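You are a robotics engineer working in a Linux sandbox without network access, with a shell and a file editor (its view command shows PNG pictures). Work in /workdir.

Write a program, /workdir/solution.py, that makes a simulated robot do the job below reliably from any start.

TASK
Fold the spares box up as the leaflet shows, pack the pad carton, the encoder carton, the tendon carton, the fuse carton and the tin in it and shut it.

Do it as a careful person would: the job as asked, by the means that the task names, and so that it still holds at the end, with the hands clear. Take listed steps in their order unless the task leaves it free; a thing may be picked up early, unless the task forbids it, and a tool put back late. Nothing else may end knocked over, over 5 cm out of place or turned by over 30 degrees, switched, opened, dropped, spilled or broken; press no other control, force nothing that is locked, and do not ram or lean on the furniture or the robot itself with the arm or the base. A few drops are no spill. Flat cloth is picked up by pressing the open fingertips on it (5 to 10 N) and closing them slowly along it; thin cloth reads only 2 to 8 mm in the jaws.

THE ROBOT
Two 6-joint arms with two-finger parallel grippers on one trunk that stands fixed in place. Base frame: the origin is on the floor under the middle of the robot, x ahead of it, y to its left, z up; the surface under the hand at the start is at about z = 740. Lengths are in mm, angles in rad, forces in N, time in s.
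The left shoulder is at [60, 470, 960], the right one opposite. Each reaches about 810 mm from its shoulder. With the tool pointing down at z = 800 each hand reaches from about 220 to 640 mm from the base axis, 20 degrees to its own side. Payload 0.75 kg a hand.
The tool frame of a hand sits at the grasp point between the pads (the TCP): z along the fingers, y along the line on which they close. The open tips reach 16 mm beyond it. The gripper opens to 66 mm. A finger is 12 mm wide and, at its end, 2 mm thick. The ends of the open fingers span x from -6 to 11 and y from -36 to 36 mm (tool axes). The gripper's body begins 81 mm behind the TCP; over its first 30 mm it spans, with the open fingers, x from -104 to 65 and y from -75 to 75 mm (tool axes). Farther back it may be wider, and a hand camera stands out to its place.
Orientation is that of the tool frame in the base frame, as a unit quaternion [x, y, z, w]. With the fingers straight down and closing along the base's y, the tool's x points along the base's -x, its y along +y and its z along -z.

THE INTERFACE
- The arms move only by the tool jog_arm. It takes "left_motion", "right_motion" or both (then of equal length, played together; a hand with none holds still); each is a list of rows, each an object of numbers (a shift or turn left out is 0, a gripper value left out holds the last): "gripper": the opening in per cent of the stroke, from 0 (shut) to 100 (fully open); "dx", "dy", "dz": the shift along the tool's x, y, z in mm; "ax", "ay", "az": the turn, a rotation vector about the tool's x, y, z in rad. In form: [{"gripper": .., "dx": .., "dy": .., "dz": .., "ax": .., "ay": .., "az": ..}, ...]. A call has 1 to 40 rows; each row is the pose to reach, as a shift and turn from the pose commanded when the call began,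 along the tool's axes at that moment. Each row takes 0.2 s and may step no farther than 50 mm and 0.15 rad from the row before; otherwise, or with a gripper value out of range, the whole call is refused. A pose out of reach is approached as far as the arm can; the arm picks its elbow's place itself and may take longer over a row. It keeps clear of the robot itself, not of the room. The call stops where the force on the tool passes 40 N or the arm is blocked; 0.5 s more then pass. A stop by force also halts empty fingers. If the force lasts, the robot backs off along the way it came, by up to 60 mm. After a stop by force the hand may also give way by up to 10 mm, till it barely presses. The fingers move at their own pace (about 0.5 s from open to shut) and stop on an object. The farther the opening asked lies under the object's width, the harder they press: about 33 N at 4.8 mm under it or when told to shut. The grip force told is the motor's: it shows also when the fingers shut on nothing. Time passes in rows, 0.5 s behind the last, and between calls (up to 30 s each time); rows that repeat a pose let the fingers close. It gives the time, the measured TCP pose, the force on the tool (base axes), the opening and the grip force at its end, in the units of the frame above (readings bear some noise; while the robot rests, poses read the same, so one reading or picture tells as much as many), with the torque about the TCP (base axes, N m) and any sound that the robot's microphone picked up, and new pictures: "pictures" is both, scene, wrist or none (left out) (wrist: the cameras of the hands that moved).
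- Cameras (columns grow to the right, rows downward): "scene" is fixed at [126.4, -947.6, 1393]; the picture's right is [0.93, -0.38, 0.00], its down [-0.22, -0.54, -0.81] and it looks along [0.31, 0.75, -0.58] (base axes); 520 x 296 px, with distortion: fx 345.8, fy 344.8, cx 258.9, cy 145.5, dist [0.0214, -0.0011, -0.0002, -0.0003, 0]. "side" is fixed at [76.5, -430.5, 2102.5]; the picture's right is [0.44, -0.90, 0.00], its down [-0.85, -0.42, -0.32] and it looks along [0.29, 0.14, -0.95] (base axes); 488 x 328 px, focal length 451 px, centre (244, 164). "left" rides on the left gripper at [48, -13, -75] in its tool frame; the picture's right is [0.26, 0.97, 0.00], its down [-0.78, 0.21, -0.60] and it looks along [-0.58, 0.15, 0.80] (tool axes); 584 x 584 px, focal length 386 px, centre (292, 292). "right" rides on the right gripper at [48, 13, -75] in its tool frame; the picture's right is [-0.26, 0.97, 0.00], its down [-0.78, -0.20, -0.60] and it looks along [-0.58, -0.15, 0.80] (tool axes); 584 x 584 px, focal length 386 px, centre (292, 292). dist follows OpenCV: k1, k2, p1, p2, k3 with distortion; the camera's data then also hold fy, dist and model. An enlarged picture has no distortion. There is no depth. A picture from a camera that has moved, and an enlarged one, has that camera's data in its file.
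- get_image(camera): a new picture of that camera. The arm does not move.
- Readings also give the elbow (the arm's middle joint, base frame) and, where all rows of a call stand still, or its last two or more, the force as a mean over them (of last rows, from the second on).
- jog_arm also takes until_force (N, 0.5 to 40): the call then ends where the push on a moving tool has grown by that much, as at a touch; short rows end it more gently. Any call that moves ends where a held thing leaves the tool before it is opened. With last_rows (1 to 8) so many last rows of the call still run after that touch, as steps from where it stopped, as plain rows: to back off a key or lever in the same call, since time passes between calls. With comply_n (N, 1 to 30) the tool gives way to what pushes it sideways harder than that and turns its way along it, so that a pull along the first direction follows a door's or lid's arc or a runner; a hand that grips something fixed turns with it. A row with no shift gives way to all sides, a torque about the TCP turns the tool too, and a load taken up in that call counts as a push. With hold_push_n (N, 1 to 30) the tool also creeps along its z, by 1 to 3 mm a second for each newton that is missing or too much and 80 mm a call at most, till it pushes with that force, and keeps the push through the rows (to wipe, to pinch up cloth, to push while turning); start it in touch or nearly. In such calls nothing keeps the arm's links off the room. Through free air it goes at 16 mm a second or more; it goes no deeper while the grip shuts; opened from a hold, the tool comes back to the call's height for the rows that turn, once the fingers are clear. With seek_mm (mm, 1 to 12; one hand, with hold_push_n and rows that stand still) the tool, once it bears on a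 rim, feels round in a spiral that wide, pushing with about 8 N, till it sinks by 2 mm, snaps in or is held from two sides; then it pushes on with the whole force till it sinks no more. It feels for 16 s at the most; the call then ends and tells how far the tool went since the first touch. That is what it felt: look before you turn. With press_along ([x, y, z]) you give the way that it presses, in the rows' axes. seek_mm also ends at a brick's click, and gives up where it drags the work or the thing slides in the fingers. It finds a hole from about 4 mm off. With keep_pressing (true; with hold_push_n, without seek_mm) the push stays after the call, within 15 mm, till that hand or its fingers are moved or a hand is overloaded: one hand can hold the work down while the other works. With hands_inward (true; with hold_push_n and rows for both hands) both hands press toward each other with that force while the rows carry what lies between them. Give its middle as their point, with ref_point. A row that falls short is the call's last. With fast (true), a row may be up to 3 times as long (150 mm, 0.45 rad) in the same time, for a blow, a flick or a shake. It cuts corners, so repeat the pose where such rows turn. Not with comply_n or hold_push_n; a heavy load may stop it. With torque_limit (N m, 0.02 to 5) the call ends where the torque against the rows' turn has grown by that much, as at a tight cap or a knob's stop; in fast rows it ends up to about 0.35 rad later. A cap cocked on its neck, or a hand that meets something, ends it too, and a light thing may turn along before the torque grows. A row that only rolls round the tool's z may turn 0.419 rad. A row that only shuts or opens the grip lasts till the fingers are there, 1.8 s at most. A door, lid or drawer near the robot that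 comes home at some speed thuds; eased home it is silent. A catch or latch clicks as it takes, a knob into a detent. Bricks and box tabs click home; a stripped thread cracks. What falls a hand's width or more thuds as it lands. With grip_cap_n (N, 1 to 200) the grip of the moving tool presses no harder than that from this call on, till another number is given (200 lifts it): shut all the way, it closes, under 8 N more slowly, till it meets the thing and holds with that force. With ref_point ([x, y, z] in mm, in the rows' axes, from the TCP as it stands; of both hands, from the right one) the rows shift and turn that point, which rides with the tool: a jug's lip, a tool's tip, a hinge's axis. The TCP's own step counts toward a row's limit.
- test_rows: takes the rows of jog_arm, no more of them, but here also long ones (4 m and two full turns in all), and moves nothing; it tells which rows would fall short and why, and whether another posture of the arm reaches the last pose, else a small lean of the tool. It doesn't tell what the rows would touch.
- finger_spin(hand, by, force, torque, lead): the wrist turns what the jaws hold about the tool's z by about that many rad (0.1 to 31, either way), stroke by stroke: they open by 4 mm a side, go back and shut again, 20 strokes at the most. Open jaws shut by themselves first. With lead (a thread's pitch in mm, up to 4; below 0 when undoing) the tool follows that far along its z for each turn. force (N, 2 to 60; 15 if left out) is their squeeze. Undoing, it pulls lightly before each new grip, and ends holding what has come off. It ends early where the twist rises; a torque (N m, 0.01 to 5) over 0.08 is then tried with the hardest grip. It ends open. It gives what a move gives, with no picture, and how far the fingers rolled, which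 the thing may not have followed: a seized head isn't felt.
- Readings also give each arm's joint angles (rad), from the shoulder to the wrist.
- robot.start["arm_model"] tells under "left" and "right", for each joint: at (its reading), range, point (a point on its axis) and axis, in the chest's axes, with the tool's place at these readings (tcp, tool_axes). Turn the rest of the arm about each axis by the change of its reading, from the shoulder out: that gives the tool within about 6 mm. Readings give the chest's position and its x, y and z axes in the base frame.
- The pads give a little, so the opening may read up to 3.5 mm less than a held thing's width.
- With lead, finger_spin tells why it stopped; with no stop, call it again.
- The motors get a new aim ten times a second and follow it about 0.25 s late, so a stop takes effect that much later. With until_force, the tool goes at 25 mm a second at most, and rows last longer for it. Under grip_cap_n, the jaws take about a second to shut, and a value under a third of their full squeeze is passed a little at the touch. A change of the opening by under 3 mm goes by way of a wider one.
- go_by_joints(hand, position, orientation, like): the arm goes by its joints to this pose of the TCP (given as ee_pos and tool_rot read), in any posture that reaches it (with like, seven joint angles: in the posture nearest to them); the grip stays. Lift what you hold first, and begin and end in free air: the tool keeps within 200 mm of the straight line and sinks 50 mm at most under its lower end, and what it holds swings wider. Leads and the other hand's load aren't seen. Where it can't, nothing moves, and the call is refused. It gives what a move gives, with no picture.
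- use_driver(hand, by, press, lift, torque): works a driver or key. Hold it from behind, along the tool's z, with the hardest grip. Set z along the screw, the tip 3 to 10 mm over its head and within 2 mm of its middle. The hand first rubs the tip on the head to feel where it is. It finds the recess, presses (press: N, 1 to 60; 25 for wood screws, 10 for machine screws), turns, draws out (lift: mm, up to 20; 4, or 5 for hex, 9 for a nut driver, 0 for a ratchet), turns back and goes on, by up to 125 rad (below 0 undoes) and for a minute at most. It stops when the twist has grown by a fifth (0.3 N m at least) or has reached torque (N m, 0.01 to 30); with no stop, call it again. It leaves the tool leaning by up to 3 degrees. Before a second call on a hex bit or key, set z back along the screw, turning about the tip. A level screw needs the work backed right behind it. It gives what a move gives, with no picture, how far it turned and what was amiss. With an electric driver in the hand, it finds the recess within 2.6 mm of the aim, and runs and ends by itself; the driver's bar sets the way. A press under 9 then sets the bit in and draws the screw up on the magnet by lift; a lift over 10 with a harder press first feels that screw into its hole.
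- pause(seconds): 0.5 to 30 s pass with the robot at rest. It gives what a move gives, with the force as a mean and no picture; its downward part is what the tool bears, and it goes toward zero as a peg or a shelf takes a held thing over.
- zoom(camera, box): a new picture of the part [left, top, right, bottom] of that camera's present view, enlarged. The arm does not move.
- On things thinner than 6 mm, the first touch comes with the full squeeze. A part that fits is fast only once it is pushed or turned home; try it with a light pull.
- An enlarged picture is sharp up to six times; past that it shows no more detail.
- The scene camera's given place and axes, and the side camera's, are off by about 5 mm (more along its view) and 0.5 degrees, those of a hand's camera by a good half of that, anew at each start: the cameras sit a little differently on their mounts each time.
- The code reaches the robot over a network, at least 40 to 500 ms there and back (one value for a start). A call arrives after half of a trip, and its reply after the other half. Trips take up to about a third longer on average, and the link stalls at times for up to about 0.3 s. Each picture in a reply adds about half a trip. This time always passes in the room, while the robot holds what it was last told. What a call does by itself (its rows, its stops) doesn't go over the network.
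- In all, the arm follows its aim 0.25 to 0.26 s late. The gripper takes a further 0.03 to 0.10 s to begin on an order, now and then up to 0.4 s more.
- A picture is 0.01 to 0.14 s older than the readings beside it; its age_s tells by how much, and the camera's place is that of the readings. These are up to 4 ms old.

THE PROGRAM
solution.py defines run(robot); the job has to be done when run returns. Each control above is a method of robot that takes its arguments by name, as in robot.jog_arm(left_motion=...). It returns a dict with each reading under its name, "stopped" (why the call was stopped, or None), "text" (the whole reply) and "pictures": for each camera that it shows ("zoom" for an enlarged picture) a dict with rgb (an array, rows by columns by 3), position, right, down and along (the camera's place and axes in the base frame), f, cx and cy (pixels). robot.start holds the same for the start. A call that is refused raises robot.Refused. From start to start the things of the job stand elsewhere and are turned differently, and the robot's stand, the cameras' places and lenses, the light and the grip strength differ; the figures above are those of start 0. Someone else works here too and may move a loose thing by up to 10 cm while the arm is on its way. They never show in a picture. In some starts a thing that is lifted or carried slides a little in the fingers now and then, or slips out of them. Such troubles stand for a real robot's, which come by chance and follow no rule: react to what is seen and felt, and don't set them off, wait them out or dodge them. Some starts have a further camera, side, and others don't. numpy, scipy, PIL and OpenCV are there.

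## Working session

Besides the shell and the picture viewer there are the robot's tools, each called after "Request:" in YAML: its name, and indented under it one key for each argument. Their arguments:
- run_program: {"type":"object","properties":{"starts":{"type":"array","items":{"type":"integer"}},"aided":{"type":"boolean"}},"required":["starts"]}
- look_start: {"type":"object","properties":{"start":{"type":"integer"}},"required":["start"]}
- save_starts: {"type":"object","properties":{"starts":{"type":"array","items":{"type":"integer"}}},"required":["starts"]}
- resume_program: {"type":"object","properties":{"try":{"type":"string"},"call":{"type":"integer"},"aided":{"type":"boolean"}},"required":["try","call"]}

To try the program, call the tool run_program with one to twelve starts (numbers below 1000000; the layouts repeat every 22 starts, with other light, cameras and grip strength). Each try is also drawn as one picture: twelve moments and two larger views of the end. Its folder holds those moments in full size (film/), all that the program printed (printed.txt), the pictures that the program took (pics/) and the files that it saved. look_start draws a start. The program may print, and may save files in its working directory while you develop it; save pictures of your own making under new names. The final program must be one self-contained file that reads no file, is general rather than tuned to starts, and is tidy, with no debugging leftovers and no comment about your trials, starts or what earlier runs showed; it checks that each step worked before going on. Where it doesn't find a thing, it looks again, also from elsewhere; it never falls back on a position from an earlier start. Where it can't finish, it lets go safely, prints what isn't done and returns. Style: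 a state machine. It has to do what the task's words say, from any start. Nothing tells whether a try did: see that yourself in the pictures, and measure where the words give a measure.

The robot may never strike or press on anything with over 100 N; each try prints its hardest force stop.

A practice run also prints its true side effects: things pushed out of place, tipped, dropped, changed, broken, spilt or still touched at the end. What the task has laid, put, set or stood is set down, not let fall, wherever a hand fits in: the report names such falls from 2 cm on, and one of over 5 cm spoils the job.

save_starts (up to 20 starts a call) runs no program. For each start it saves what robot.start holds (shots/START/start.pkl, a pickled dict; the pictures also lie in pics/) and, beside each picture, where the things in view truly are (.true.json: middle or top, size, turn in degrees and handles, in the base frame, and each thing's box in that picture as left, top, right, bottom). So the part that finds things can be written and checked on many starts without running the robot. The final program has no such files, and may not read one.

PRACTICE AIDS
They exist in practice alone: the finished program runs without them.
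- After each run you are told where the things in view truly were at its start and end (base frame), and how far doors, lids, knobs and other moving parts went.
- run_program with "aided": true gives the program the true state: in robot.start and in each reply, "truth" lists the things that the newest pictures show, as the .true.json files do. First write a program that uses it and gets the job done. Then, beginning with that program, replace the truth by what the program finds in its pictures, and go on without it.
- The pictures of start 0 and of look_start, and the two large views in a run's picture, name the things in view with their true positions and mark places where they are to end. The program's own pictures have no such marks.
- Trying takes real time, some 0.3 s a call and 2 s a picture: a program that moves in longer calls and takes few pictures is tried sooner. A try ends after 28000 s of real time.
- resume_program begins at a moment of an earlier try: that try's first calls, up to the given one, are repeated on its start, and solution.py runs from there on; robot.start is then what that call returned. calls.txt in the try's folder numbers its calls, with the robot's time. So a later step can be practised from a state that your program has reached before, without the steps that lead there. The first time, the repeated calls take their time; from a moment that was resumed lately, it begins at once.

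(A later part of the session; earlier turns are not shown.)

```bash
cd /workdir; cat src/a_geom.py src/b_arm.py
```

```text
"""Folds the spares box as its leaflet shows, packs the four cartons and the tin, and shuts it.

Lengths are in mm. A pose is a 4 x 4 matrix; a hand's pose is that of the point midway between
its fingertips. The box frame lies on the table under the middle of the box's floor, with y
toward the front wall and z up.
"""
import collections
import contextlib
import copy
import itertools
import re

import cv2
import numpy as np
from scipy.ndimage import distance_transform_edt, map_coordinates
from scipy.spatial.transform import Rotation

X, Y, Z = np.eye(3)
TABLE = 740.0


# ---------------------------------------------------------------- geometry

def vec(*values):
    return np.array(values, float)


def unit(v):
    return v / np.linalg.norm(v, axis=-1, keepdims=True)


def sind(degrees):
    return np.sin(np.radians(degrees))


def cosd(degrees):
    return np.cos(np.radians(degrees))


def wrap(angle):
    return (angle + np.pi) % (2 * np.pi) - np.pi


def rot(rotvec):
    return cv2.Rodrigues(np.asarray(rotvec, float))[0]


def rotvec(matrix):
    return Rotation.from_matrix(matrix).as_rotvec()


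def pose(position=(0, 0, 0), axes=np.eye(3)):
    out = np.eye(4)
    out[:3, :3], out[:3, 3] = axes, position
    return out


def on_table(place, height=0.0):
    """The pose of a thing that lies at (x, y, yaw)."""
    return pose((place[0], place[1], TABLE + height), rot(Z * place[2]))


def turn(axis, angle, point=(0, 0, 0)):
    """The rigid motion that turns by `angle` (rad) about `axis` through `point`."""
    axes = rot(axis * angle)
    return pose(point - axes @ point, axes)


def hand_pose(position, along, across):
    """A pose with the fingers pointing `along` and closing, as nearly as may be, `across`."""
    z = unit(along)
    y = unit(across - z * (across @ z))
    return pose(position, np.column_stack([np.cross(y, z), y, z]))


def carry(frame, points):
    return np.asarray(points, float) @ frame[:3, :3].T + frame[:3, 3]


def shifted(frame, shift):
    return pose(shift) @ frame


def blend(a, b, share):
    spin = rotvec(a[:3, :3].T @ b[:3, :3])
    return pose(a[:3, 3] + share * (b[:3, 3] - a[:3, 3]), a[:3, :3] @ rot(share * spin))


def apart(a, b):
    """The distance (mm) and the angle (rad) between two poses."""
    return np.linalg.norm(a[:3, 3] - b[:3, 3]), np.linalg.norm(rotvec(a[:3, :3].T @ b[:3, :3]))


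class Trouble(Exception):
    """A step did not go as it should."""


# ---------------------------------------------------------------- the arms

TIP = pose((3.6, 0, 16))                                   # the fingertips' middle, seen from the TCP
STROKE = 66.0                                              # the fingers' widest opening
JOINTS = [0, 1, 3, 4, 5, 6]                                # the readings that are real joints
PLAY = vec(3.0, 15.0, 9.5, 3.0, 4.5, 2.5) * 1e-3           # half of each joint's dead band, rad
SAG = vec(0, 2.3, 1.7, 0, 0, 0) * 1e-3                     # rad per N m of the arm's weight
STIFFNESS = vec(75, 220, 170, 60, 100, 10)                 # N m per rad
JOINT_STEP = vec(0.10, 0.08, 0.11, 0.13, 0.13, 0.25)       # rad per row in free travel
FORWARD = np.column_stack([-Z, Y, X])                      # the tool's axes with a straight wrist
BODY = np.array([[(-30, -75, -135), (30, 75, -97)], [(-108, -25, -140), (0, 25, -97)],
                 [(20, -35, -130), (70, 35, -80)], [(-40, -40, -260), (40, 40, -135)]], float)


def hand_blocks(opening, load=None):
    """Opposite corners of blocks that bound a hand, in its own frame: the body's first, then the rest."""
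    blocks = list(BODY)
    for near, far in ((0, 8), (8, 20), (20, 34), (34, 52), (52, 97)):
        half, thickness = min(6 + 0.18 * (near + far), 33), min(2 + 0.225 * (near + far), 30)
        blocks += [[(-half, y, -far), (half, y + thickness, -near)] for y in (opening / 2, -opening / 2 - thickness)]
    return np.array(blocks + ([] if load is None else [[load.min(axis=0), load.max(axis=0)]]))


def block_points(blocks, count):
    """A lattice of points in each block, `count` along each edge."""
    shares = np.array(list(itertools.product(np.linspace(0, 1, count), repeat=3)))
    return (blocks[:, :1] + shares * np.diff(blocks, axis=1)).reshape(-1, 3)


def gap(hand, blocks, obstacles):
    """The distance between a hand's blocks and the nearest of the obstacles' points, up to 60."""
    local = (obstacles - hand[:3, 3]) @ hand[:3, :3]
    local = local[np.all((local > blocks[:, 0].min(axis=0) - 60) & (local < blocks[:, 1].max(axis=0) + 60), axis=1)]
    outside = np.maximum(blocks[:, 0] - local[:, None], local[:, None] - blocks[:, 1])
    return (np.linalg.norm(np.maximum(outside, 0), axis=2) + np.minimum(outside.max(axis=2), 0)).min(initial=60)


def clearance(hand, blocks, obstacles):
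    """The same, with the table and the robot's trunk as further obstacles."""
    corners = carry(hand, block_points(blocks, 2))
    return min(gap(hand, blocks, obstacles), corners[:, 2].min() - TABLE, off_trunk(corners) + 12)


def off_trunk(points):
    """How far the points are from the space that the robot keeps free round its trunk."""
    return (points[:, ::2] - (178, 855)).max(axis=1).min()


HULL = block_points(hand_blocks(STROKE), 3)


class Arm:
    """One arm's kinematics, and what it was last told.

    Joint vectors are true angles: the motors' readings plus `zero`, which is found from pictures.
    """

    def __init__(self, start, name):
        model = start["arm_model"][name]
        points = np.array(model["point"]) + start["chest position"]
        self.name = name
        self.sign = model["axis"][0][2]
        self.limits = np.array(model["range"])[JOINTS]
        self.shoulder = points[1]
        upper = points[3] - points[1]
        self.upper = np.linalg.norm(upper)
        self.fore = np.linalg.norm(points[5] - points[3])
        self.hand = np.linalg.norm(np.add(model["tcp"], start["chest position"]) - points[5])
        heading = rot(Z * self.sign * model["at"][0]) @ X
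        self.crank = np.arctan2(upper @ heading, upper[2]) - model["at"][1]
        self.zero = np.zeros(6)
        self.bias = np.zeros(6)         # lag that sag and dead band leave unexplained
        self.drive = np.zeros(6)        # the side of its dead band on which each joint is driven
        self.effort = np.zeros(6)       # how far each joint is commanded beyond its goal, to push
        self.told = None                # the TCP pose that the robot takes as commanded
        self.opening = STROKE
        self.busy = False               # whether it holds the box while the other hand works
        self.load = None                # points of the thing that it carries, in the hand's frame
        self.read(start)
        self.goal = self.joints

    def read(self, reply):
        self.tcp = pose(reply[self.name + "_ee_pos"],
                        Rotation.from_quat(reply[self.name + "_tool_rot"]).as_matrix())
        self.motors = np.array(reply[self.name + "_joint angles"])[JOINTS]
        self.width = reply[self.name + "_grip_width"]
        self.force = np.linalg.norm(reply[self.name + "_contact_force"])
        for _ in range(2):              # the pose is read more finely than the angles
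            tip, axes, points = self.chain(self.motors)
            wanted = self.tcp @ TIP
            jacobian = np.vstack([np.cross(axes, tip[:3, 3] - points).T / 0.1, axes.T / 0.001])
            miss = np.r_[(wanted - tip)[:3, 3] / 0.1, rotvec(wanted[:3, :3] @ tip[:3, :3].T) / 0.001]
            self.motors += np.linalg.solve(jacobian.T @ jacobian + np.eye(6) / 0.001 ** 2, jacobian.T @ miss)

    @property
    def joints(self):
        return self.motors + self.zero

    @property
    def pose(self):
        return self.fk(self.joints)

    @property
    def aimed(self):
        return self.fk(self.goal)

    def chain(self, q):
        """The hand's pose, and each joint's axis and a point on it."""
        base = rot(Z * self.sign * q[0])
        elbow = self.shoulder + base @ rot(Y * (q[1] + self.crank)) @ Z * self.upper
        fore = base @ rot(Y * (q[1] + q[2] - np.pi / 2))
        wrist = elbow + fore[:, 0] * self.fore
        bent = fore @ rot(X * self.sign * q[3]) @ rot(Y * q[4])
        tip = pose(wrist + bent[:, 0] * self.hand, bent @ rot(X * self.sign * q[5]) @ FORWARD) @ TIP
        axes = np.array([Z * self.sign, base[:, 1], base[:, 1], fore[:, 0] * self.sign,
                         bent[:, 1], bent[:, 0] * self.sign])
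        return tip, axes, np.array([self.shoulder, self.shoulder, elbow, wrist, wrist, wrist])

    def fk(self, q):
        return self.chain(q)[0]

    def ik(self, tip, margin=0.03):
        """The joints for a hand pose, elbow up and wrist bent down; None where it is out of reach."""
        reach = carry(tip, -TIP[:3, 3] - Z * self.hand) - self.shoulder
        span = np.linalg.norm(reach)
        if not 150 < span < self.upper + self.fore - 4:
            return None
        heading = np.arctan2(reach[1], reach[0])
        lift = np.arccos((self.upper ** 2 + span ** 2 - self.fore ** 2) / (2 * self.upper * span))
        bend = np.arccos((span ** 2 - self.upper ** 2 - self.fore ** 2) / (2 * self.upper * self.fore))
        q1 = np.arccos(reach[2] / span) - lift - self.crank
        q2 = bend + self.crank
        m = (rot(Z * heading) @ rot(Y * (q1 + q2 - np.pi / 2))).T @ tip[:3, :3] @ FORWARD.T
        q = vec(self.sign * heading, q1, q2, self.sign * np.arctan2(m[1, 0], -m[2, 0]),
                np.arccos(np.clip(m[0, 0], -1, 1)), self.sign * np.arctan2(m[0, 1], m[0, 2]))
        motors = q - self.zero
        margin = margin * vec(1, 0.25, 1, 1, 1, 1)
        inside = (motors > self.limits[:, 0] + margin).all() and (motors < self.limits[:, 1] - margin).all()
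        return q if inside and q[4] > 0.2 else None

    def solve(self, tip):
        q = self.ik(tip, margin=0.0)
        if q is None:
            raise Trouble(f"the {self.name} hand can't reach {np.round(tip[:3, 3])}")
        return q

    def sag(self, q):
        """How far the arm's weight turns each joint from its command."""
        tip, axes, points = self.chain(q)
        shoulder, elbow, wrist = points[1:4]
        outer = 0.73 * (0.3 * elbow + 0.7 * wrist) + 0.72 * (0.55 * wrist + 0.45 * tip[:3, 3])
        inner = 0.8 * (0.28 * shoulder + 0.72 * elbow)
        lever = np.cross(axes[1], Z) * 9.81e-3
        return SAG * vec(0, (inner + outer - 2.25 * shoulder) @ lever, (outer - 1.45 * elbow) @ lever, 0, 0, 0)

    def command(self, q):
        """The TCP pose to command so that the joints come to rest at q."""
        drive = np.clip(self.drive + self.effort / PLAY * 6, -1, 1)
        return self.fk(q - self.zero - self.sag(q) - self.bias + PLAY * drive + self.effort) @ pose(-TIP[:3, 3])

    def pushing(self, q, force, point=None):
        """The effort with which the hand, at the joints q, exerts the force at the point or its tips."""
        tip, axes, pivots = self.chain(q)
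        return np.cross(axes, (tip[:3, 3] if point is None else point) - pivots) @ force * 1e-3 / STIFFNESS

    def resisting(self, shift):
        """The force that would make the hand give way by this shift."""
        tip, axes, pivots = self.chain(self.goal)
        levers = np.cross(axes, tip[:3, 3] - pivots)
        return np.linalg.solve(levers.T @ (levers * 1e-3 / STIFFNESS[:, None]), shift)

    def strain(self, poses):
        """How awkward it is to pass through these poses; infinite if it can't be done."""
        joints = []
        for tip in poses:
            joints.append(self.ik(tip, margin=0.1))
            if (joints[-1] is None or joints[-1][4] < 0.28 or np.abs(joints[-1] - joints[-2:][0]).max() > 2
                    or off_trunk(carry(tip, HULL)) < 6):
                return np.inf
        q = np.array(joints)
        span = np.abs(self.upper + self.fore * np.exp(1j * (q[:, 2] - self.crank)))
        return np.max((np.maximum(span - 520, 0) / 35) ** 2 + (np.maximum(330 - span, 0) / 25) ** 2
                      + (np.maximum(0.5 - q[:, 4], 0) / 0.2) ** 2 + (q[:, 5] / 2.4) ** 6)

    def line(self, poses, speed, spin):
        """Joint vectors, one a row, that lead from the last goal straight through the poses."""
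        out, here, q = [], self.aimed, self.goal
        for there in poses:
            length, angle = apart(here, there)
            count = max(1, int(np.ceil(max(length / speed, angle / spin) * 5 - 1e-6)))
            for i in range(1, count + 1):
                following = self.solve(blend(here, there, i / count))
                if np.abs(following - q).max() > 1.0:
                    raise Trouble(f"the {self.name} wrist would have to flip")
                out += self.sweep(q, following)
                q = following
            here = there
        return out

    @staticmethod
    def sweep(start, end):
        """Joint vectors, one a row, that lead evenly from start to end."""
        count = max(1, int(np.ceil(np.abs((end - start) / JOINT_STEP).max())))
        return list(start + np.outer(np.arange(1, count + 1) / count, end - start))


class Hands:
    """Moves the arms, making up for their joints' sag and dead band."""

    def __init__(self, robot):
        self.robot = robot
        self.left, self.right = Arm(robot.start, "left"), Arm(robot.start, "right")
        self.clicks = 0

    def other(self, arm):
        return self.left if arm is self.right else self.right

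    def call(self, control, **arguments):
        try:
            reply = getattr(self.robot, control)(**arguments)
        except self.robot.Refused as refusal:
            raise Trouble(f"{control} was refused: {refusal}") from None
        for arm in (self.left, self.right):
            if arm.name + "_ee_pos" in reply:
                arm.read(reply)
        self.clicks += sum(line.count("click") for line in reply["text"].splitlines() if line.startswith("heard"))
        return reply

    def anchor(self, arm):
        """Makes the commanded pose known, by commanding the pose that the arm is in."""
        arm.goal, arm.drive, arm.effort = arm.joints, np.zeros(6), np.zeros(6)
        arm.told = arm.command(arm.goal)
        try:
            if self.call("go_by_joints", hand=arm.name, position=arm.told[:3, 3].tolist(),
                         orientation=Rotation.from_matrix(arm.told[:3, :3]).as_quat().tolist())["stopped"]:
                arm.told = arm.tcp
        except Trouble:
            arm.told = arm.tcp

    def play(self, arm, track, free=True, **options):
        """Plays (joints, opening, effort), one a row; `free` tells that the hand touches nothing."""
        if arm.told is None:
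            self.anchor(arm)
        pending, last = [], arm.joints if free else arm.goal
        for q, opening, arm.effort in track:
            arm.drive = np.clip(arm.drive + (q - last) / 0.002, -1, 1)
            pending.append((arm.command(q), opening))
            last = q
        arm.goal, arm.opening, _ = track[-1]
        while pending:
            rows, here = [], arm.told
            for there, opening in pending:
                parts = int(np.divide(apart(here, there), (48, 0.145)).max()) + 1
                rows += [(blend(here, there, k / parts), opening) for k in range(1, parts + 1)]
                here = there
            origin, arm.told, pending = np.linalg.inv(arm.told), rows[:40][-1][0], rows[40:]
            motion = [self.row(origin @ there, opening) for there, opening in rows[:40]]
            reply = self.call("jog_arm", **{arm.name + "_motion": motion}, **options)
            fault = reply["stopped"] or "out of reach" * ("out of reach" in reply["text"])
            if "held thing" in fault and arm.load is None:          # card slides between the fingers as it folds
                row = re.search(r"row (\d+)", fault)
                pending = rows[(int(row[1]) if row else len(motion)) - 1:]
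                self.reanchor(self.other(arm))
                if self.other(arm).busy:
                    self.grip(self.other(arm), self.other(arm).opening)
                self.reanchor(arm)
            elif fault:
                for each in (self.left, self.right):                # a stop resets the commands of both
                    each.told, each.goal = None, each.joints
                raise Trouble(fault)

    def reanchor(self, arm):
        """Anchors an arm after a stop, keeping its plan."""
        planned = arm.goal, arm.drive, arm.effort
        self.anchor(arm)
        arm.goal, arm.drive, arm.effort = planned

    @staticmethod
    def row(step, opening):
        values = [*step[:3, 3], *rotvec(step[:3, :3]), np.clip(100 * opening / STROKE, 0, 100)]
        return dict(zip(("dx", "dy", "dz", "ax", "ay", "az", "gripper"), map(float, values)))

    def move(self, arm, poses, opening=None, speed=120.0, spin=0.6, free=True, **options):
        """Leads a hand straight through the poses, at `speed` mm and `spin` rad a second at most."""
        opening = arm.opening if opening is None else opening
        self.play(arm, [(q, opening, np.zeros(6)) for q in arm.line(poses, speed, spin)], free, **options)

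    def follow(self, arm, steps, **options):
        """Leads a hand, in touch with its work, through (pose, opening[, force[, point]]), one a row."""
        track = []
        for there, opening, *push in steps:
            q = arm.solve(there)
            track.append((q, opening, arm.pushing(q, *push) if push else np.zeros(6)))
        self.play(arm, track, False, **options)

    def steer(self, arm, steps, most, force=np.zeros(3), **options):
        """Leads a hand through (pose, opening), pushing with what it takes, up to `most` N; gives that force."""
        for i in range(0, len(steps), 2):
            self.follow(arm, [(there, opening, force) for there, opening in steps[i:i + 2]], **options)
            miss = (arm.aimed - arm.pose)[:3, 3]
            if np.linalg.norm(miss) > 16:
                raise Trouble(f"something holds the {arm.name} hand off its path")
            force = force + 0.6 * arm.resisting(miss)
            force = force * min(1, most / np.linalg.norm(force))
        return force

    def settle(self, arm, within=1.5):
        """In free air, corrects the hand until it is that near its goal."""
        for _ in range(3):
            miss = arm.joints - arm.goal
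            if apart(arm.pose, arm.aimed)[0] < within and np.abs(miss).max() < 0.012:
                break
            arm.bias += 0.5 * np.clip(miss, -0.012, 0.012) * (np.abs(arm.drive) > 0.9)
            self.play(arm, [(arm.goal, arm.opening, arm.effort)])

    def grip(self, arm, opening, **options):
        self.play(arm, [(arm.goal, opening, arm.effort)] * 2, False, **options)

    def lift(self, arm, height, **options):
        self.move(arm, [shifted(arm.aimed, Z * height)], **options)
```

```bash
cd /workdir; cat src/c_box.py src/d_vision.py
```

```text
# ---------------------------------------------------------------- the box's shape

CARD = 2.5                      # thickness


def both_halves(half):
    return half + [(-x, y) for x, y in half[::-1]]


def make_panels():
    """name: (parent, a point of the crease, the way out from it, outline), as the blank lies flat."""
    panels = {
        "floor": (None, (0, 0), Y, both_halves([(81.4, 86.6), (81.4, -86.7)])),
        "front": ("floor", (0, 86.6), Y, both_halves([(83, 137.6), (83, 86.6)])),
        "rim": ("front", (0, 137.6), Y, both_halves([(78.8, 144.4), (78.8, 137.6)])),
        "inner": ("rim", (0, 144.4), Y, both_halves([(27, 193.5), (28.5, 196.6), (61.5, 196.6), (63, 193.5),
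                                                     (76, 193.5), (78.8, 144.4)])),
        "back": ("floor", (0, -86.7), -Y, both_halves([(81.5, -86.7), (81.5, -137.5)])),
        "lid": ("back", (0, -137.5), -Y, both_halves([(77.5, -137.5), (77.5, -301.3)])),
        "flap": ("lid", (0, -301.3), -Y, both_halves([(72.3, -301.3), (60.5, -344.3)])),
    }
    side = [(81.4, 84.1), (132.5, 84.1), (132.5, -84.1), (81.4, -84.1)]
    ear = [(84.8, 142.4), (120.8, 142.4), (130.8, 122.7), (130.8, 83.2), (84.8, 83.2)]
    wing = [(77.5, -144.3), (86, -146.3), (94, -151.5), (103, -161), (111.5, -174.5), (120.2, -191.7),
            (120.2, -278), (77.5, -294.3)]
    for s in (1, -1):
        panels["side", s] = ("floor", (81.4 * s, 0), X * s, [(x * s, y) for x, y in side])
        for e in (1, -1):
            panels["ear", s, e] = (("side", s), (0, 83.2 * e), Y * e, [(x * s, y * e) for x, y in ear])
        panels["wing", s] = ("lid", (76.4 * s, 0), X * s, [(x * s, y) for x, y in wing])
    return {name: (parent, vec(*point, CARD / 2), way, np.array([(x, y, CARD / 2) for x, y in outline]))
            for name, (parent, point, way, outline) in panels.items()}


PANELS = make_panels()
CREASES = list(PANELS)[1:]
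SIDES = [("side", -1), ("side", 1)]
WINGS = [("wing", -1), ("wing", 1)]
EARS = [("ear", 1, -1), ("ear", -1, -1), ("ear", 1, 1), ("ear", -1, 1)]


def edge_samples(step=4.0):
    """Points along all the panels' outlines, the outward direction at each, and its panel's number."""
    points, outward, panels = [], [], []
    for number, (_, _, _, outline) in enumerate(PANELS.values()):
        for a, b in zip(outline, np.roll(outline, -1, axis=0)):
            length = np.linalg.norm(b - a)
            normal = np.cross(b - a, Z) / length
            for s in np.linspace(2.5, length - 2.5, max(2, int(length / step))) if length >= 8 else ():
                points.append(a + (b - a) * s / length)
                outward.append(normal * np.sign(normal @ (a - outline.mean(axis=0))))
                panels.append(number)
    return np.array(points), np.array(outward), np.array(panels)


def surface_samples(step=18):
    """Points spread over all the panels, and each one's panel's number."""
    points, panels = list(EDGES[0][::2]), list(EDGES[2][::2])
    for number, (_, _, _, outline) in enumerate(PANELS.values()):
        low, high = outline.min(axis=0) + step, outline.max(axis=0) - step / 2
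        for x, y in itertools.product(np.arange(low[0], high[0], step), np.arange(low[1], high[1], step)):
            points.append((x, y, CARD / 2))
            panels.append(number)
    return np.array(points), np.array(panels)


def lineage(name):
    """The creases between a panel and the floor."""
    return [] if name == "floor" else [name] + lineage(PANELS[name][0])


EDGES = edge_samples()
SURFACE = surface_samples()
CARRIES = np.array([[crease in lineage(name) for name in PANELS] for crease in CREASES])
HINGES = {name: np.cross(PANELS[name][2], Z) for name in CREASES}


def folded(angles, floor=np.eye(4)):
    """Where each panel is carried when the creases are at these angles (degrees; flat if left out)."""
    frames = {"floor": floor}
    for name in CREASES:
        parent, point = PANELS[name][:2]
        frames[name] = frames[parent] @ turn(HINGES[name], np.radians(angles.get(name, 0.0)), point)
    return frames


def breadth(name):
    """How far a panel reaches from its crease, tabs aside."""
    _, point, way, outline = PANELS[name]
    return ((outline - point) @ way).max() - 3.1 * (name == "inner")


def crease_frame(name, station=0.0):
    """A frame on the table under a crease of the flat blank, with y pointing out from it."""
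    _, point, way, _ = PANELS[name]
    return pose(point * (1, 1, 0) + np.abs(HINGES[name]) * station, np.column_stack([HINGES[name], way, Z]))
# ---------------------------------------------------------------- pictures

class View:
    """A picture with its camera.

    Colours are logarithms, taken against the table's own: `red` is log(red / green), `yellow` is
    log(green / blue). Card is a little redder than the table; so is the table in the card's shade.
    """

    def __init__(self, picture, arm=None):
        self.picture, self.arm = picture, arm
        self.camera = arm.name if arm else "scene"
        axes = Rotation.from_matrix(np.column_stack([picture[k] for k in ("right", "down", "along")]))
        self.given = self.frame = pose(picture["position"], axes.as_matrix())
        if arm:
            self.motors = arm.motors.copy()
            self.mount = np.linalg.inv(arm.fk(arm.motors)) @ self.given
        log = np.log(cv2.GaussianBlur(picture["rgb"].astype(np.float32), (0, 0), 0.8) + 4)
        self.tones = np.dstack([log[..., 0] - log[..., 1], log[..., 1] - log[..., 2], log.max(axis=2)])

    def tones_at(self, grid, wanted=True):
        """The colours at the wanted points of a grid, as far as they are in view and well lit."""
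        tones = self.plan(self.tones, grid)
        return tones[wanted & (tones[..., 2] > np.log(70))]

    def balance(self, samples):
        """Takes the table's colour from samples that are, for a good part, of the table."""
        samples = samples[samples[:, 1] > np.percentile(samples[:, 1], 70) - 0.15]
        tone = np.median(samples[np.abs(samples[:, 0] - np.percentile(samples[:, 0], 20)) < 0.03], axis=0)
        self.red, self.yellow, self.light = np.moveaxis(self.tones - tone, 2, 0)
        red, yellow, light = self.red, self.yellow, self.light
        self.card = (red > np.maximum(0.05, 0.02 - 0.11 * light)) & (red < 0.25) & (np.abs(yellow - 0.15) < 0.21)
        self.bare = (np.abs(red) < 0.036) & (yellow > -0.09) & (yellow < 0.2) & (light > -0.65)
        self.white = (red > -0.16) & (red < 0.01) & (yellow > -0.35) & (yellow < -0.12) & (light > -0.5)

    @property
    def eye(self):
        return self.frame[:3, 3]

    def project(self, points):
        p = self.picture
        local = (points - self.eye) @ self.frame[:3, :3]
        xy = local[..., :2] / np.maximum(local[..., 2:], 1.0)
        if "dist" in p:
            square = np.minimum((xy ** 2).sum(axis=-1, keepdims=True), 2.0)
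            xy = xy * (1 + p["dist"][0] * square + p["dist"][1] * square ** 2)
        return xy * (p["f"], p.get("fy", p["f"])) + (p["cx"], p["cy"])

    def gradient(self, points, normals):
        """How far each point's image moves along its normal as the point moves in space."""
        at = self.project(points)
        return np.column_stack([((self.project(points + 0.1 * axis) - at) * normals).sum(axis=1) / 0.1
                                for axis in np.eye(3)])

    @staticmethod
    def sample(image, pixels, outside=np.nan):
        return map_coordinates(image, [pixels[..., 1] - 0.5, pixels[..., 0] - 0.5], order=1, cval=outside)

    def plan(self, image, grid):
        """The image's values at a grid of points; zero outside the picture."""
        pixels = np.clip(self.project(grid) - 0.5, -9, 9999).astype(np.float32)
        pixels[(grid - self.eye) @ self.frame[:3, 2] < 20] = -9
        return cv2.remap(image.astype(np.float32), pixels, None, cv2.INTER_LINEAR)

    def shadow(self, solids, origin, size, step):
        """A mask of the grid cells on the table that convex solids hide from this camera."""
        mask = np.zeros(size, np.uint8)
        for points in solids:
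            stretch = (self.eye[2] - origin[2]) / np.maximum(self.eye[2] - points[:, 2:], 25)
            cells = (self.eye + (points - self.eye) * stretch - origin)[:, 1::-1] / step
            cv2.fillConvexPoly(mask, cv2.convexHull(np.rint(cells * 8).astype(np.int32)), 1, shift=3)
        return mask

    def paint(self, polygons):
        """A mask of the pixels that the polygons cover."""
        mask = np.zeros(self.tones.shape[:2], np.uint8)
        for polygon in polygons:
            depth = (polygon - self.eye) @ self.frame[:3, 2] - 15
            kept = []
            for a, b, da, db in zip(polygon, np.roll(polygon, -1, axis=0), depth, np.roll(depth, -1)):
                kept += [a] * int(da > 0) + [a + (b - a) * da / (da - db + 1e-9)] * int(da * db < 0)
            if len(kept) > 2:
                cv2.fillPoly(mask, [np.rint((self.project(np.array(kept)) - 0.5) * 8).astype(np.int32)], 1, shift=3)
        return mask

    def steps(self, pixels, normals, reach):
        """Along each normal, the offset (px) at which card gives way to what lies behind; nan if none."""
        offsets = np.arange(-reach - 4, reach + 4.01, 0.5)
        beside = normals[:, None, None, ::-1] * (-1, 1) * vec(-2, 0, 2)[:, None]
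        grid = pixels[:, None, None] + normals[:, None, None] * offsets[:, None, None] + beside
        red = self.sample(self.red, grid).mean(axis=2)
        light = self.sample(self.light, grid, -9.0).min(axis=2)
        inner, outer = red[:, :-16], red[:, 16:]
        drop = red[:, 5:-11] - red[:, 11:-5]
        offsets = offsets[8:-8]
        fits = ((inner - outer > 0.035) & (inner > 0.04) & (inner < 0.22) & (outer > -0.18) & (outer < 0.06)
                & (light[:, :-16] > -1.3) & (light[:, 16:] > -0.85))
        score = np.where(fits, np.minimum(drop, 0.1 + 0.1 * drop), 0) * np.exp(-0.25 * (offsets / reach) ** 2)
        rows, best = np.arange(len(pixels)), np.clip(np.nan_to_num(score).argmax(axis=1), 1, len(offsets) - 2)
        before, peak, after = (drop[rows, best + k] for k in (-1, 0, 1))
        fine = np.clip(0.25 * (before - after) / np.minimum(before - 2 * peak + after, -1e-6), -0.5, 0.5)
        return np.where(score[rows, best] > 0.02, offsets[best] + fine, np.nan)


def level_grid(centre, half, step, height=TABLE):
    """Points on a level plane, rows along x and columns along y."""
    x, y = (c + step * np.arange(-n, n + 1) for c, n in zip(centre, np.rint(np.multiply(half, (1, 1)) / step)))
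    return np.dstack([*np.meshgrid(x, y, indexing="ij"), np.full((len(x), len(y)), height)])


def kernel(size):
    return cv2.getStructuringElement(cv2.MORPH_ELLIPSE, (size, size))


class Matcher:
    """Slides a shape over the table and sums, in each view, the evidence that it covers."""

    def __init__(self, evidence, centre, radius, reach, step, height=TABLE):
        """`evidence` pairs views with images that are 1 on the thing and -1 on what it would hide."""
        self.step, self.count = step, int(np.ceil(reach / step))
        cells = int(np.ceil(radius / step))
        grid = level_grid(centre, (cells + self.count) * step, step, height)
        self.origin, self.size = grid[self.count, self.count], (2 * cells + 1,) * 2
        self.places = level_grid(centre, self.count * step, step)[..., :2]
        self.maps = [(view, view.plan(image, grid)) for view, image in evidence]

    def scores(self, solids, rim=0):
        """For each place, the area (mm²) that speaks for the solids; `rim` cells round them should be free."""
        total = np.zeros(self.places.shape[:2])
        for view, evidence in self.maps:
            mask = view.shadow(solids, self.origin, self.size, self.step)
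            wider = cv2.dilate(mask, kernel(2 * rim + 1))
            column, row, columns, rows = cv2.boundingRect(wider)
            if rows:
                template = (1.5 * mask - 0.5 * wider)[row:row + rows, column:column + columns].astype(np.float32)
                window = evidence[row:row + rows + 2 * self.count, column:column + columns + 2 * self.count]
                total += cv2.matchTemplate(window, template, cv2.TM_CCORR)
        return total * self.step ** 2

    def best(self, scores):
        return scores.max(), self.places[np.unravel_index(scores.argmax(), scores.shape)]


# ---------------------------------------------------------------- tracking the box

SHAKE = vec(0.3, 0.3, 0.3, 0.001, 0.001, 0.001)        # by how much a single picture's camera may be off


class Tracker:
    """A Kalman filter on the box's place and creases, the joints' zeros and the cameras' mounts."""

    PLACE = slice(0, 3)
    ANGLES = slice(3, 17)
    BOX = slice(0, 17)
    ZERO = {"left": slice(17, 23), "right": slice(23, 29)}
    MOUNT = {"left": slice(29, 35), "right": slice(35, 41), "scene": slice(41, 47)}
    RIG = slice(17, 47)
    SHAKE = slice(47, 53)

    def __init__(self):
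        self.x = np.zeros(53)
        self.cov = np.diag(np.r_[[20, 20, 0.1], [1e-3] * 14, [0.015, 0.005, 0.008, 0.05, 0.05, 0.07] * 2,
                                 [4, 4, 4, 0.005, 0.005, 0.005] * 2, [6, 6, 6, 0.008, 0.008, 0.008], SHAKE] ** 2)

    @property
    def place(self):
        return self.x[self.PLACE].copy()

    @property
    def box(self):
        return on_table(self.place)

    @property
    def angles(self):
        return dict(zip(CREASES, np.degrees(self.x[self.ANGLES])))

    @property
    def spread(self):
        return np.sqrt(np.diag(self.cov))

    def reset(self, index, values, spread):
        """Forgets what is known of some entries, and puts a guess in its place."""
        self.x[index] = values
        self.cov[index, :] = self.cov[:, index] = 0
        index = np.atleast_1d(np.arange(len(self.x))[index])
        self.cov[index, index] = np.square(spread)

    def expect(self, crease, degrees, spread):
        self.reset(3 + CREASES.index(crease), np.radians(degrees), np.radians(spread))

    def loosen(self, distance, degrees=1.0):
        """Allows for the box having slid about that far, and its raised panels having given that much."""
        self.reset(self.PLACE, self.place, np.maximum(self.spread[self.PLACE], (distance, distance, distance / 220)))
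        for (crease, angle), spread in zip(self.angles.items(), np.degrees(self.spread[self.ANGLES])):
            self.expect(crease, angle, max(spread, degrees if angle > 5 and crease != "rim" else degrees / 8))

    def fix_rig(self):
        """Takes the joints' zeros and the cameras' mounts as known from now on."""
        self.reset(self.RIG, self.x[self.RIG], self.spread[self.RIG] / 100)

    def aim(self, view):
        """Sets the view's camera where the filter has it."""
        mount = self.x[self.MOUNT[view.camera]] + self.x[self.SHAKE]
        nominal = view.arm.fk(view.motors + self.x[self.ZERO[view.camera]]) @ view.mount if view.arm else view.given
        view.frame = nominal @ pose(mount[:3], rot(mount[3:]))

    def solids(self):
        return [carry(frame, PANELS[name][3]) for name, frame in folded(self.angles, self.box).items()]

    def search(self, views):
        """Moves the box and its doubtful creases, within their spread, to where they cover card best."""
        guess, spread = self.x.copy(), self.spread
        evidence = [(view, view.card * 1.0 - view.bare) for view in views]
        doubtful = [2] + [i for i in range(3, 17) if spread[i] > np.radians(2.5)]
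        reach = 2.5 * spread[:2].max()
        for attempt in range(3):
            step = np.clip(reach / 12, 2.5, 5)
            matcher = Matcher(evidence, self.x[:2], 400, reach, step)
            unlikely = 30 * (((matcher.places - guess[:2]) / spread[:2]) ** 2).sum(axis=2)
            before = self.x.copy()
            for i in doubtful:
                pitch = step / 200 if i == 2 else np.radians(1.5 if CREASES[i - 3] in ("back", "lid") else 3)
                values = np.arange(0, min(2.5 * spread[i], np.pi), pitch)
                values = guess[i] + np.r_[values, -values[1:]]
                if i > 2:
                    values = values[(values > -0.1) & (values < 2.3)]
                elif attempt:
                    values = self.x[2] + pitch * np.arange(-3, 4)
                trials = []
                for self.x[i] in values:
                    score, place = matcher.best(matcher.scores(self.solids()) - unlikely)
                    trials.append((score - 30 * ((self.x[i] - guess[i]) / spread[i]) ** 2, self.x[i], *place))
                _, self.x[i], *place = max(trials)
            self.x[:2] = place
            if np.abs(self.x - before)[:2].max() < 4 and np.abs(self.x - before)[2:17].max() < 0.05:
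                break
            reach = min(reach, 20)

    def jacobian(self, view, points, normals, panels):
        """How each point's image moves along its normal with each entry of the filter."""
        grad = view.gradient(points, normals)
        out = np.zeros((len(points), len(self.x)))

        def about(axis, point):
            return np.cross(points - point, grad) @ axis

        out[:, :2], out[:, 2] = grad[:, :2], about(Z, self.box[:3, 3])
        frames = folded(self.angles, self.box)
        for i, crease in enumerate(CREASES):
            frame = frames[crease]
            out[:, 3 + i] = CARRIES[i][panels] * about(frame[:3, :3] @ HINGES[crease], carry(frame, PANELS[crease][1]))
        axes = view.frame[:3, :3]
        camera = -np.hstack([grad @ axes, np.cross(points - view.eye, grad) @ axes])
        out[:, self.MOUNT[view.camera]] = out[:, self.SHAKE] = camera
        if view.arm:
            _, axes, pivots = view.arm.chain(view.motors + self.x[self.ZERO[view.camera]])
            out[:, self.ZERO[view.camera]] = -np.column_stack([about(a, p) for a, p in zip(axes, pivots)])
        return out

    def outline(self, view):
        """Points of the box's silhouette: on the flat blank, their panels, their pixels and normals."""
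        frames = folded(self.angles, self.box)
        mask = view.paint([carry(frames[name], panel[3] + Z * face * CARD / 2)
                           for name, panel in PANELS.items() for face in (-1, 1)])
        flat, outward, panels = EDGES
        points, pixels = self.placed(flat, panels), view.project(self.placed(flat, panels))

        def image_of(direction):
            return view.project(self.placed(flat + direction, panels)) - pixels

        normals = unit(image_of(np.cross(outward, Z))[:, ::-1] * (-1, 1) + 1e-9)
        normals *= np.sign((image_of(outward) * normals).sum(axis=1))[:, None]
        flat = flat + np.outer(np.sign((image_of(Z) * normals).sum(axis=1)), Z) * CARD / 2
        pixels = view.project(self.placed(flat, panels))
        free = np.all([view.sample(mask, pixels + normals * gap, 1) == 0 for gap in (2.5, 4, 6)], axis=0)
        free &= (points - view.eye) @ view.frame[:3, 2] > 25
        return flat[free], panels[free], pixels[free], normals[free]

    def placed(self, flat, panels):
        frames = np.array(list(folded(self.angles, self.box).values()))[panels]
        return np.einsum("nij,nj->ni", frames[:, :3, :3], flat) + frames[:, :3, 3]

    def promise(self, view):
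        """The information that a picture from this place would add; the fingers hide its lower half."""
        self.aim(view)
        flat, panels, pixels, normals = self.outline(view)
        rows = self.jacobian(view, self.placed(flat, panels), normals, panels)[pixels[:, 1] < view.picture["cy"]]
        return rows.T @ rows / 4

    def fit(self, views, search=True):
        """Fits the filter to the silhouettes in the views; gives the number of edge points that match."""
        self.reset(self.SHAKE, 0, SHAKE)
        prior, information = self.x.copy(), np.linalg.inv(self.cov)
        for view in views:
            self.aim(view)
        if search:
            self.search(views)
        reaches = []
        for view in views:
            flat, panels, _, normals = self.outline(view)
            jacobian = self.jacobian(view, self.placed(flat, panels), normals, panels)
            spread = np.sqrt(((jacobian @ self.cov) * jacobian).sum(axis=1))
            reaches.append(min(2.5 * np.percentile(np.r_[spread, 1], 80), (12 if view.arm else 5) if search else 50))
        for shrink in (1, 0.7, 0.4, 0) if search else (1, 1, 0.7, 0.5, 0.35, 0.2, 0.1, 0.05, 0):
            matches = []
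            for view, reach in zip(views, reaches):
                self.aim(view)
                reach = np.ceil(max(reach * shrink, 3))
                flat, panels, pixels, normals = self.outline(view)
                offsets = view.steps(pixels, normals, reach)
                good = np.isfinite(offsets)
                matches.append((view, reach, flat[good], panels[good], normals[good],
                                (pixels + normals * offsets[:, None])[good]))
            for narrowing in (3, 5, 8):
                total, pull, matched = information.copy(), information @ (self.x - prior), 0
                for view, reach, flat, panels, normals, seen in matches:
                    self.aim(view)
                    points = self.placed(flat, panels)
                    miss = ((view.project(points) - seen) * normals).sum(axis=1)
                    jacobian = self.jacobian(view, points, normals, panels)
                    weight = 0.4 / (max(0.6, reach / narrowing) ** 2 + miss ** 2)
                    total += jacobian.T @ (jacobian * weight[:, None])
                    pull += jacobian.T @ (weight * miss)
                    matched += (np.abs(miss) < 1.5).sum()
                self.x -= np.linalg.solve(total, pull)
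        self.cov = np.linalg.inv(total)
        self.x[self.SHAKE] = 0
        for view in views:
            self.aim(view)
        return matched

    def mismatch(self, view):
        """The area (mm²) in which the view shows table under the model, or card close round it."""
        grid = level_grid(self.x[:2], 420, 3)
        mask = view.shadow(self.solids(), grid[0, 0], grid.shape[:2], 3)
        slack = kernel(3 if view.arm else 5)
        around = (cv2.dilate(mask, kernel(31)) > cv2.dilate(mask, slack)) & (grid[..., 0] < 590)
        wrong = around * (view.plan(view.card, grid) > 0.5) | cv2.erode(mask, slack) * (view.plan(view.bare, grid) > 0.5)
        return 9 * int(cv2.morphologyEx(wrong, cv2.MORPH_OPEN, np.ones((2, 2), np.uint8)).sum())
```

```bash
cd /workdir; cat src/e_table.py src/f_rig.py
```

```text
# ---------------------------------------------------------------- the table and the things to pack

class Item:
    """A thing to pack. Its frame lies under its middle, with x along its length."""

    def __init__(self, name, size, slot, colour):
        self.name, self.size, self.slot, self.colour = name, vec(*size), vec(*slot), colour
        self.round = name == "tin"
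        self.radius = size[0] / 2 if self.round else np.hypot(*size[:2]) / 2
        self.place = None               # (x, y, yaw), once it is found
        self.base = 0.0                 # the height of what it lies on
        self.refuted = []               # places where it seemed to be but was not
        self.packed = False
        if self.round:
            outline = [(cosd(a) / 2, sind(a) / 2) for a in range(0, 360, 30)]
        else:
            outline = list(itertools.product((-0.5, 0, 0.5), repeat=2))
        self.top = np.array([(x, y, 1.0) for x, y in outline]) * self.size

    def points(self, place=None):
        """Points of its top and bottom."""
        place = self.place if place is None else place
        return carry(on_table(place, self.base), np.vstack([self.top, self.top * (1, 1, 0)]))

    def find(self, views, centre, reach, step, allowed=None):
        """Looks for it within reach of the centre; gives its place and how well that matches (1 at best)."""
        evidence = [(view, self.colour(view) * 1.0 - (view.bare | view.card)) for view in views]
        matcher = Matcher(evidence, centre, self.radius + 45, reach, step)
        barred = 0 if allowed is None else np.where(allowed(matcher.places), 0, 1e9)
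        trials = []
        for yaw in (0,) if self.round else np.arange(0, np.pi, step / 50):
            solid = self.points((*centre, yaw))[:len(self.top) if self.round else None]
            score, place = matcher.best(matcher.scores([solid], rim=int(np.ceil(5 / step))) - barred)
            trials.append((score, *place, yaw))
        place = vec(*max(trials)[1:])
        return place, max(self.share(view, self.colour(view), place) for view in views)

    def share(self, view, mask, place):
        """How much of its top, if it lay at the place, would be in the view's mask."""
        top = carry(on_table(place, self.base), self.top * (0.8, 0.8, 1))
        return np.mean(view.sample(mask * 1.0, view.project(top), 0))


def make_items():
    """Each with its length, width and height, its place (x, y, yaw) in the box, and its colour."""
    return [
        Item("pad carton", (62, 40, 19), (-33, -40, np.pi / 2), lambda v: (v.red > 0.35) & (v.yellow < 0.4)),
        Item("encoder carton", (48, 42, 20), (28, -50, np.pi / 2), lambda v: (v.red < -0.2) & (v.yellow < -0.33)),
        Item("tendon carton", (55, 36, 18), (-33, 33, np.pi / 2),
             lambda v: (v.red < -0.2) & (v.yellow > -0.2) & (v.yellow < 0.35)),
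        Item("fuse carton", (50, 28, 18), (28, 43, 0), lambda v: (v.yellow > 0.4) & (v.red > 0.03)),
        Item("tin", (43, 43, 18), (28, 1, 0), lambda v: v.white),
    ]


class Table:
    """A map of the table top, gathered from pictures."""

    STEP = 5
    GRID = level_grid((475, -175), (325, 625), STEP)

    def __init__(self):
        self.seen_bare, self.seen_white, self.covered = np.zeros((3, *self.GRID.shape[:2]), np.uint8)
        self.bare = self.known = self.seen_bare > 0
        self.clutter = np.zeros((0, 3))                         # points on what may stand to the right of the work
        self.front, self.end = 150.0, 450.0                     # x of its near edge, y of its left end
        self.foot = np.full(self.GRID.shape[1], 600.0)          # x of the leaflet's foot, for each y

    def note(self, view, box):
        for seen, mask in ((self.seen_bare, view.bare), (self.seen_white, view.white)):
            seen |= cv2.morphologyEx((view.plan(mask, self.GRID) > 0.7).astype(np.uint8), cv2.MORPH_OPEN, kernel(3))
        self.covered = self.footprint([box])
        _, parts = cv2.connectedComponents(self.seen_bare | cv2.dilate(self.covered, kernel(7)))
        self.bare = (self.seen_bare > 0) & (parts == np.median(parts[self.covered > 0]))
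        x, y = self.GRID[..., 0], self.GRID[..., 1]
        self.front = np.percentile(np.where(self.bare, x, 400).min(axis=0)[np.abs(y[0] + 150) < 300], 10)
        self.end = np.percentile(np.where(self.bare, y, 0).max(axis=1)[np.abs(x[:, 0] - 430) < 170], 80)
        sheet = cv2.morphologyEx(self.seen_white & ~self.bare & (x > 560) & (y < self.end), cv2.MORPH_CLOSE, kernel(3))
        _, parts, sizes, _ = cv2.connectedComponentsWithStats(sheet)
        self.foot = np.where((sheet > 0) & (sizes[parts, cv2.CC_STAT_AREA] > 150), x, 900).min(axis=0)
        self.known = cv2.morphologyEx(self.bare | self.covered, cv2.MORPH_CLOSE, kernel(15)) > 0
        unknown = (self.holds(self.GRID, 30) & (y < -440) & (x < 700) & ~self.known)[::4, ::4]
        self.clutter = np.vstack([self.GRID[::4, ::4][unknown] + Z * height for height in (30, 80)])

    def cells(self, points):
        """The rows and columns of the map that points lie in."""
        index = np.rint((np.asarray(points)[..., :2] - self.GRID[0, 0, :2]) / self.STEP).astype(int)
        return tuple(np.moveaxis(np.clip(index, 0, np.subtract(self.GRID.shape[:2], 1)), -1, 0))

    def paint(self, solids):
        mask = np.zeros(self.GRID.shape[:2], np.uint8)
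        for points in solids:
            cv2.fillConvexPoly(mask, cv2.convexHull(np.column_stack(self.cells(points)[::-1]).astype(np.int32)), 1)
        return mask

    def footprint(self, boxes):
        """The cells that the flat blank covers in any of these poses."""
        return self.paint([carry(box, panel[3]) for box in boxes for panel in PANELS.values()])

    def holds(self, points, margin=0.0):
        """Whether points lie over the table, in front of the leaflet."""
        x, y = points[..., 0], points[..., 1]
        return (x > self.front + margin) & (y < self.end - margin) & (x < self.foot[self.cells(points)[1]] - margin)

    def leaflet(self):
        """Points on the leaflet, which leans away from the robot."""
        feet = np.column_stack([self.foot, self.GRID[0, :, 1], np.full(len(self.foot), TABLE)])[::4]
        return np.vstack([feet[feet[:, 0] < 790] + (0.4 * z, 0, z) for z in range(0, 270, 22)])

    def room(self, taken):
        """Each cell's distance from the taken cells and from what is not known as table."""
        return distance_transform_edt((self.known > taken) & self.holds(self.GRID) & (self.GRID[..., 1] > -480)) * self.STEP
# ---------------------------------------------------------------- hands and eyes together

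DETOURS = sorted(itertools.product((0, 0.25, 0.5), (0, 0.05, 0.1, 0.2, 0.35)), key=lambda d: d[0] + d[1])
WANTED = np.r_[[1, 1, 0.005], [0.025] * 14, [0.001] * 12, [0.5, 0.5, 0.5, 0.001, 0.001, 0.001] * 3]
MISMATCH = 1500.0               # mm² of a picture that may disagree with the box's model


def cramp(room, wanted=15):
    """The cost of having less room than wanted."""
    return (max(wanted - room, 0) / 5) ** 2


class Rig(Hands):
    """The hands with their cameras, and what these have told of the table and the things on it."""

    def __init__(self, robot):
        super().__init__(robot)
        self.tracker, self.table, self.items = Tracker(), Table(), make_items()
        self.random = np.random.default_rng(0)
        self.table_tones = {name: np.zeros((0, 3)) for name in ("left", "right", "scene")}
        self.cameras = {arm.name: View(robot.start["pictures"][arm.name], arm) for arm in (self.left, self.right)}

    def angle(self, crease):
        return self.tracker.angles[crease]

    # ---- travel

    def obstacles(self, arm, but=None, planning=False):
        """Points of all that stands up from the table, and of the other hand unless that can make way."""
        other = self.other(arm)
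        points = [self.tracker.placed(*SURFACE), self.table.leaflet(), self.table.clutter]
        points += [item.points() for item in self.items if item.place is not None and item is not but]
        if other.busy or not planning:
            points.append(carry(other.pose, block_points(hand_blocks(other.width), 4)))
        points = np.vstack(points)
        return points[points[:, 2] > TABLE + 7]

    def fly(self, arm, there, opening=None, margin=18.0):
        """Sweeps by the joints to a pose, on the least detour that keeps clear of everything."""
        opening = arm.opening if opening is None else opening
        start, end = arm.goal, arm.solve(there)
        blocks, obstacles = hand_blocks(max(opening, arm.width), arm.load), self.obstacles(arm)
        routes = []
        for swing, rise in DETOURS:
            detour = vec(-swing, -rise, 0, 0, 0, 0)
            corners = [start, start + detour, end + detour, end] if detour.any() else [start, end]
            path = [q for a, b in zip(corners, corners[1:]) for q in arm.sweep(a, b)]
            hands = [arm.fk(start)] + [arm.fk(a + (b - a) * k) for a, b in zip([start] + path, path) for k in (0.5, 1)]
            room = np.array([clearance(hand, blocks, obstacles) for hand in hands])
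            way = np.cumsum([0] + [np.dot(apart(a, b), (1, 60)) for a, b in zip(hands, hands[1:])])
            wanted = np.minimum(margin, np.minimum(room[0] + 0.15 * way, room[-1] + 0.15 * (way[-1] - way)) - 2)
            if np.all(np.array(path) - arm.zero > arm.limits[:, 0]):
                routes.append(((room - wanted).min(), path))
                if routes[-1][0] >= 0:
                    break
        spare, path = max(routes, key=lambda route: route[0])
        if spare < 3 - margin:
            raise Trouble(f"the {arm.name} hand has no free way")
        self.play(arm, [(q, opening, np.zeros(6)) for q in path])

    def rest(self, arm, **options):
        """Takes a hand to where it waits, high up on its own side."""
        there = hand_pose((330, 400 * np.sign(arm.shoulder[1]), 960), -Z, Y)
        if apart(there, arm.aimed)[0] > 20:
            self.fly(arm, there, **options)

    def make_way(self, arm):
        if not self.other(arm).busy:
            self.rest(self.other(arm))

    # ---- looking

    def view(self, arm=None, picture=None):
        """A new picture from a hand's camera or the scene's; the first ones teach the table's colour."""
        camera = arm.name if arm else "scene"
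        view = View(picture or self.call("get_image", camera=camera)["pictures"][camera], arm)
        self.tracker.aim(view)
        if len(self.table_tones[camera]) < 3000:
            samples = view.tones_at(Table.GRID, cv2.erode(self.table.bare * np.uint8(1), kernel(5)) > 0) if arm else []
            if len(samples) < 100:
                samples = view.tones_at(level_grid((435, -100), (185, 300), 6))
            self.table_tones[camera] = np.vstack([self.table_tones[camera], samples])
        if not len(self.table_tones[camera]):
            raise Trouble(f"the {camera} camera shows no table")
        view.balance(self.table_tones[camera])
        return view

    def fit(self, views, search=True):
        """Corrects the tracker by the views; tells whether they then agree with it."""
        self.tracker.fit(views, search)
        for arm in (self.left, self.right):
            zero = self.tracker.x[Tracker.ZERO[arm.name]].copy()
            arm.goal, arm.zero = arm.goal + zero - arm.zero, zero
        return all(self.tracker.mismatch(view) < MISMATCH for view in views if view.arm)

    def look(self, arm):
        """Corrects the tracker by a picture from where the hand is."""
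        view, before = self.view(arm), copy.deepcopy(self.tracker.__dict__)
        if not self.fit([view]):
            self.tracker.__dict__ = before
            raise Trouble("the box does not look as it should")
        return view

    def viewpoints(self, arm, targets, count, distances=(180, 320)):
        """Joint vectors, well clear of everything, from which the hand's camera looks at some of the targets."""
        blocks, obstacles, found = hand_blocks(STROKE), self.obstacles(arm), []
        for _ in range(6000):
            along = unit(vec(*self.random.uniform(-0.9, 0.9, 2), -1))
            hand = hand_pose((0, 0, 0), along, rot(Z * self.random.uniform(-np.pi, np.pi)) @ Y)
            camera = hand @ self.cameras[arm.name].mount
            sight = camera[:3, :3] @ unit(vec(0, -0.25, 1))
            hand[:3, 3] = self.random.choice(targets) - sight * self.random.uniform(*distances) - camera[:3, 3]
            q = arm.ik(hand, margin=0.2) if sight[2] < -0.55 and hand[0, 3] > 240 else None
            if q is not None and abs(q[3]) < 1.2 and abs(q[5]) < 2.5 and clearance(hand, blocks, obstacles) > 45:
                found.append(q)
                if len(found) == count:
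                    break
        return sorted(found, key=lambda q: len(arm.sweep(arm.goal, q)))

    def vantage(self, arm, candidates, toll):
        """Goes to that candidate from which a picture tells most, less a toll for each row of the way."""
        model, known, costs = copy.copy(self.cameras[arm.name]), np.linalg.inv(self.tracker.cov), []
        for q in candidates:
            model.motors = q - arm.zero
            left = np.linalg.inv(known + self.tracker.promise(model))[:len(WANTED), :len(WANTED)]
            costs.append(np.linalg.slogdet(np.eye(len(WANTED)) + left / np.outer(WANTED, WANTED))[1]
                         + toll * len(arm.sweep(arm.goal, q)))
        if not costs:
            raise Trouble(f"the {arm.name} hand finds no place to look from")
        q = candidates.pop(np.argmin(costs))
        if q is not arm.goal:
            self.fly(arm, arm.fk(q), margin=25)

    def doubtful(self):
        """Points of the panels whose creases are least known."""
        doubt = self.tracker.spread[Tracker.ANGLES]
        flat, _, panels = EDGES
        chosen = CARRIES[doubt > 0.5 * doubt.max()].any(axis=0)[panels]
        return self.tracker.placed(flat[chosen], panels[chosen])

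    def inspect(self, arm):
        """Looks at the box from such places that its place and its creases become known."""
        self.make_way(arm)
        for _ in range(3):
            self.vantage(arm, [arm.goal] + self.viewpoints(arm, self.doubtful(), 90)[:24], 0.2)
            self.look(arm)
            if self.known():
                break

    def known(self):
        return np.all(self.tracker.spread[Tracker.BOX] < 2.2 * WANTED[Tracker.BOX])

    def approach(self, arm, hover, opening):
        """Goes to hover(), a pose that depends on where the box is, and looks from there."""
        for _ in range(3):
            there = hover()
            self.fly(arm, there, opening)
            self.tracker.loosen(3)
            self.look(arm)
            if apart(there, hover())[0] < 8:
                return
        raise Trouble("the box keeps moving")

    def calibrate(self):
        """Finds the flat blank, and by it the joints' zeros and the cameras' mounts; gives the views."""
        views = [self.view(picture=self.robot.start["pictures"]["scene"])] if self.left.told is None else []
        for arm in (self.right, self.left):
            self.rest(arm, margin=60)
        views.append(self.view())
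        tracker = self.tracker
        tracker.__init__()
        tracker.reset(tracker.PLACE, (400, -150, 0), (110, 130, 1.2))
        tracker.search(views)
        tracker.reset(tracker.PLACE, tracker.place, (10, 10, 0.05))
        self.fit(views, search=False)
        self.table.__init__()
        for view in views:
            self.table.note(view, tracker.box)
        for arm in (self.right, self.left):
            candidates = self.viewpoints(arm, tracker.placed(*SURFACE), 60, (200, 330))
            for _ in range(6):
                self.vantage(arm, candidates, 0.05)
                views.append(self.view(arm))
                self.fit(views[-1:], search=False)
            self.rest(arm)
        self.table.__init__()
        for view in views:
            tracker.aim(view)
            self.table.note(view, tracker.box)
        if sum(tracker.mismatch(view) > MISMATCH for view in views if view.arm) > 1:
            raise Trouble("the pictures of the blank disagree")
        tracker.fix_rig()
        return views

    def survey(self):
        """Finds the box anew, wherever it has got to, from the scene's camera and both hands'."""
        tracker = self.tracker
        for doubt in (1, 2, 3):
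            before = copy.deepcopy(tracker.__dict__)
            tracker.loosen(25 * doubt, 6 * doubt)
            views = [self.view()]
            tracker.search(views)
            for arm in (self.right, self.left):
                self.make_way(arm)
                self.vantage(arm, self.viewpoints(arm, tracker.placed(*SURFACE), 30, (300, 400)), 0.05)
                views.append(self.view(arm))
            if self.fit(views) or doubt == 3:
                break
            tracker.__dict__ = before
        if not self.known():
            self.inspect(self.left if self.doubtful()[:, 1].mean() > 0 else self.right)
```

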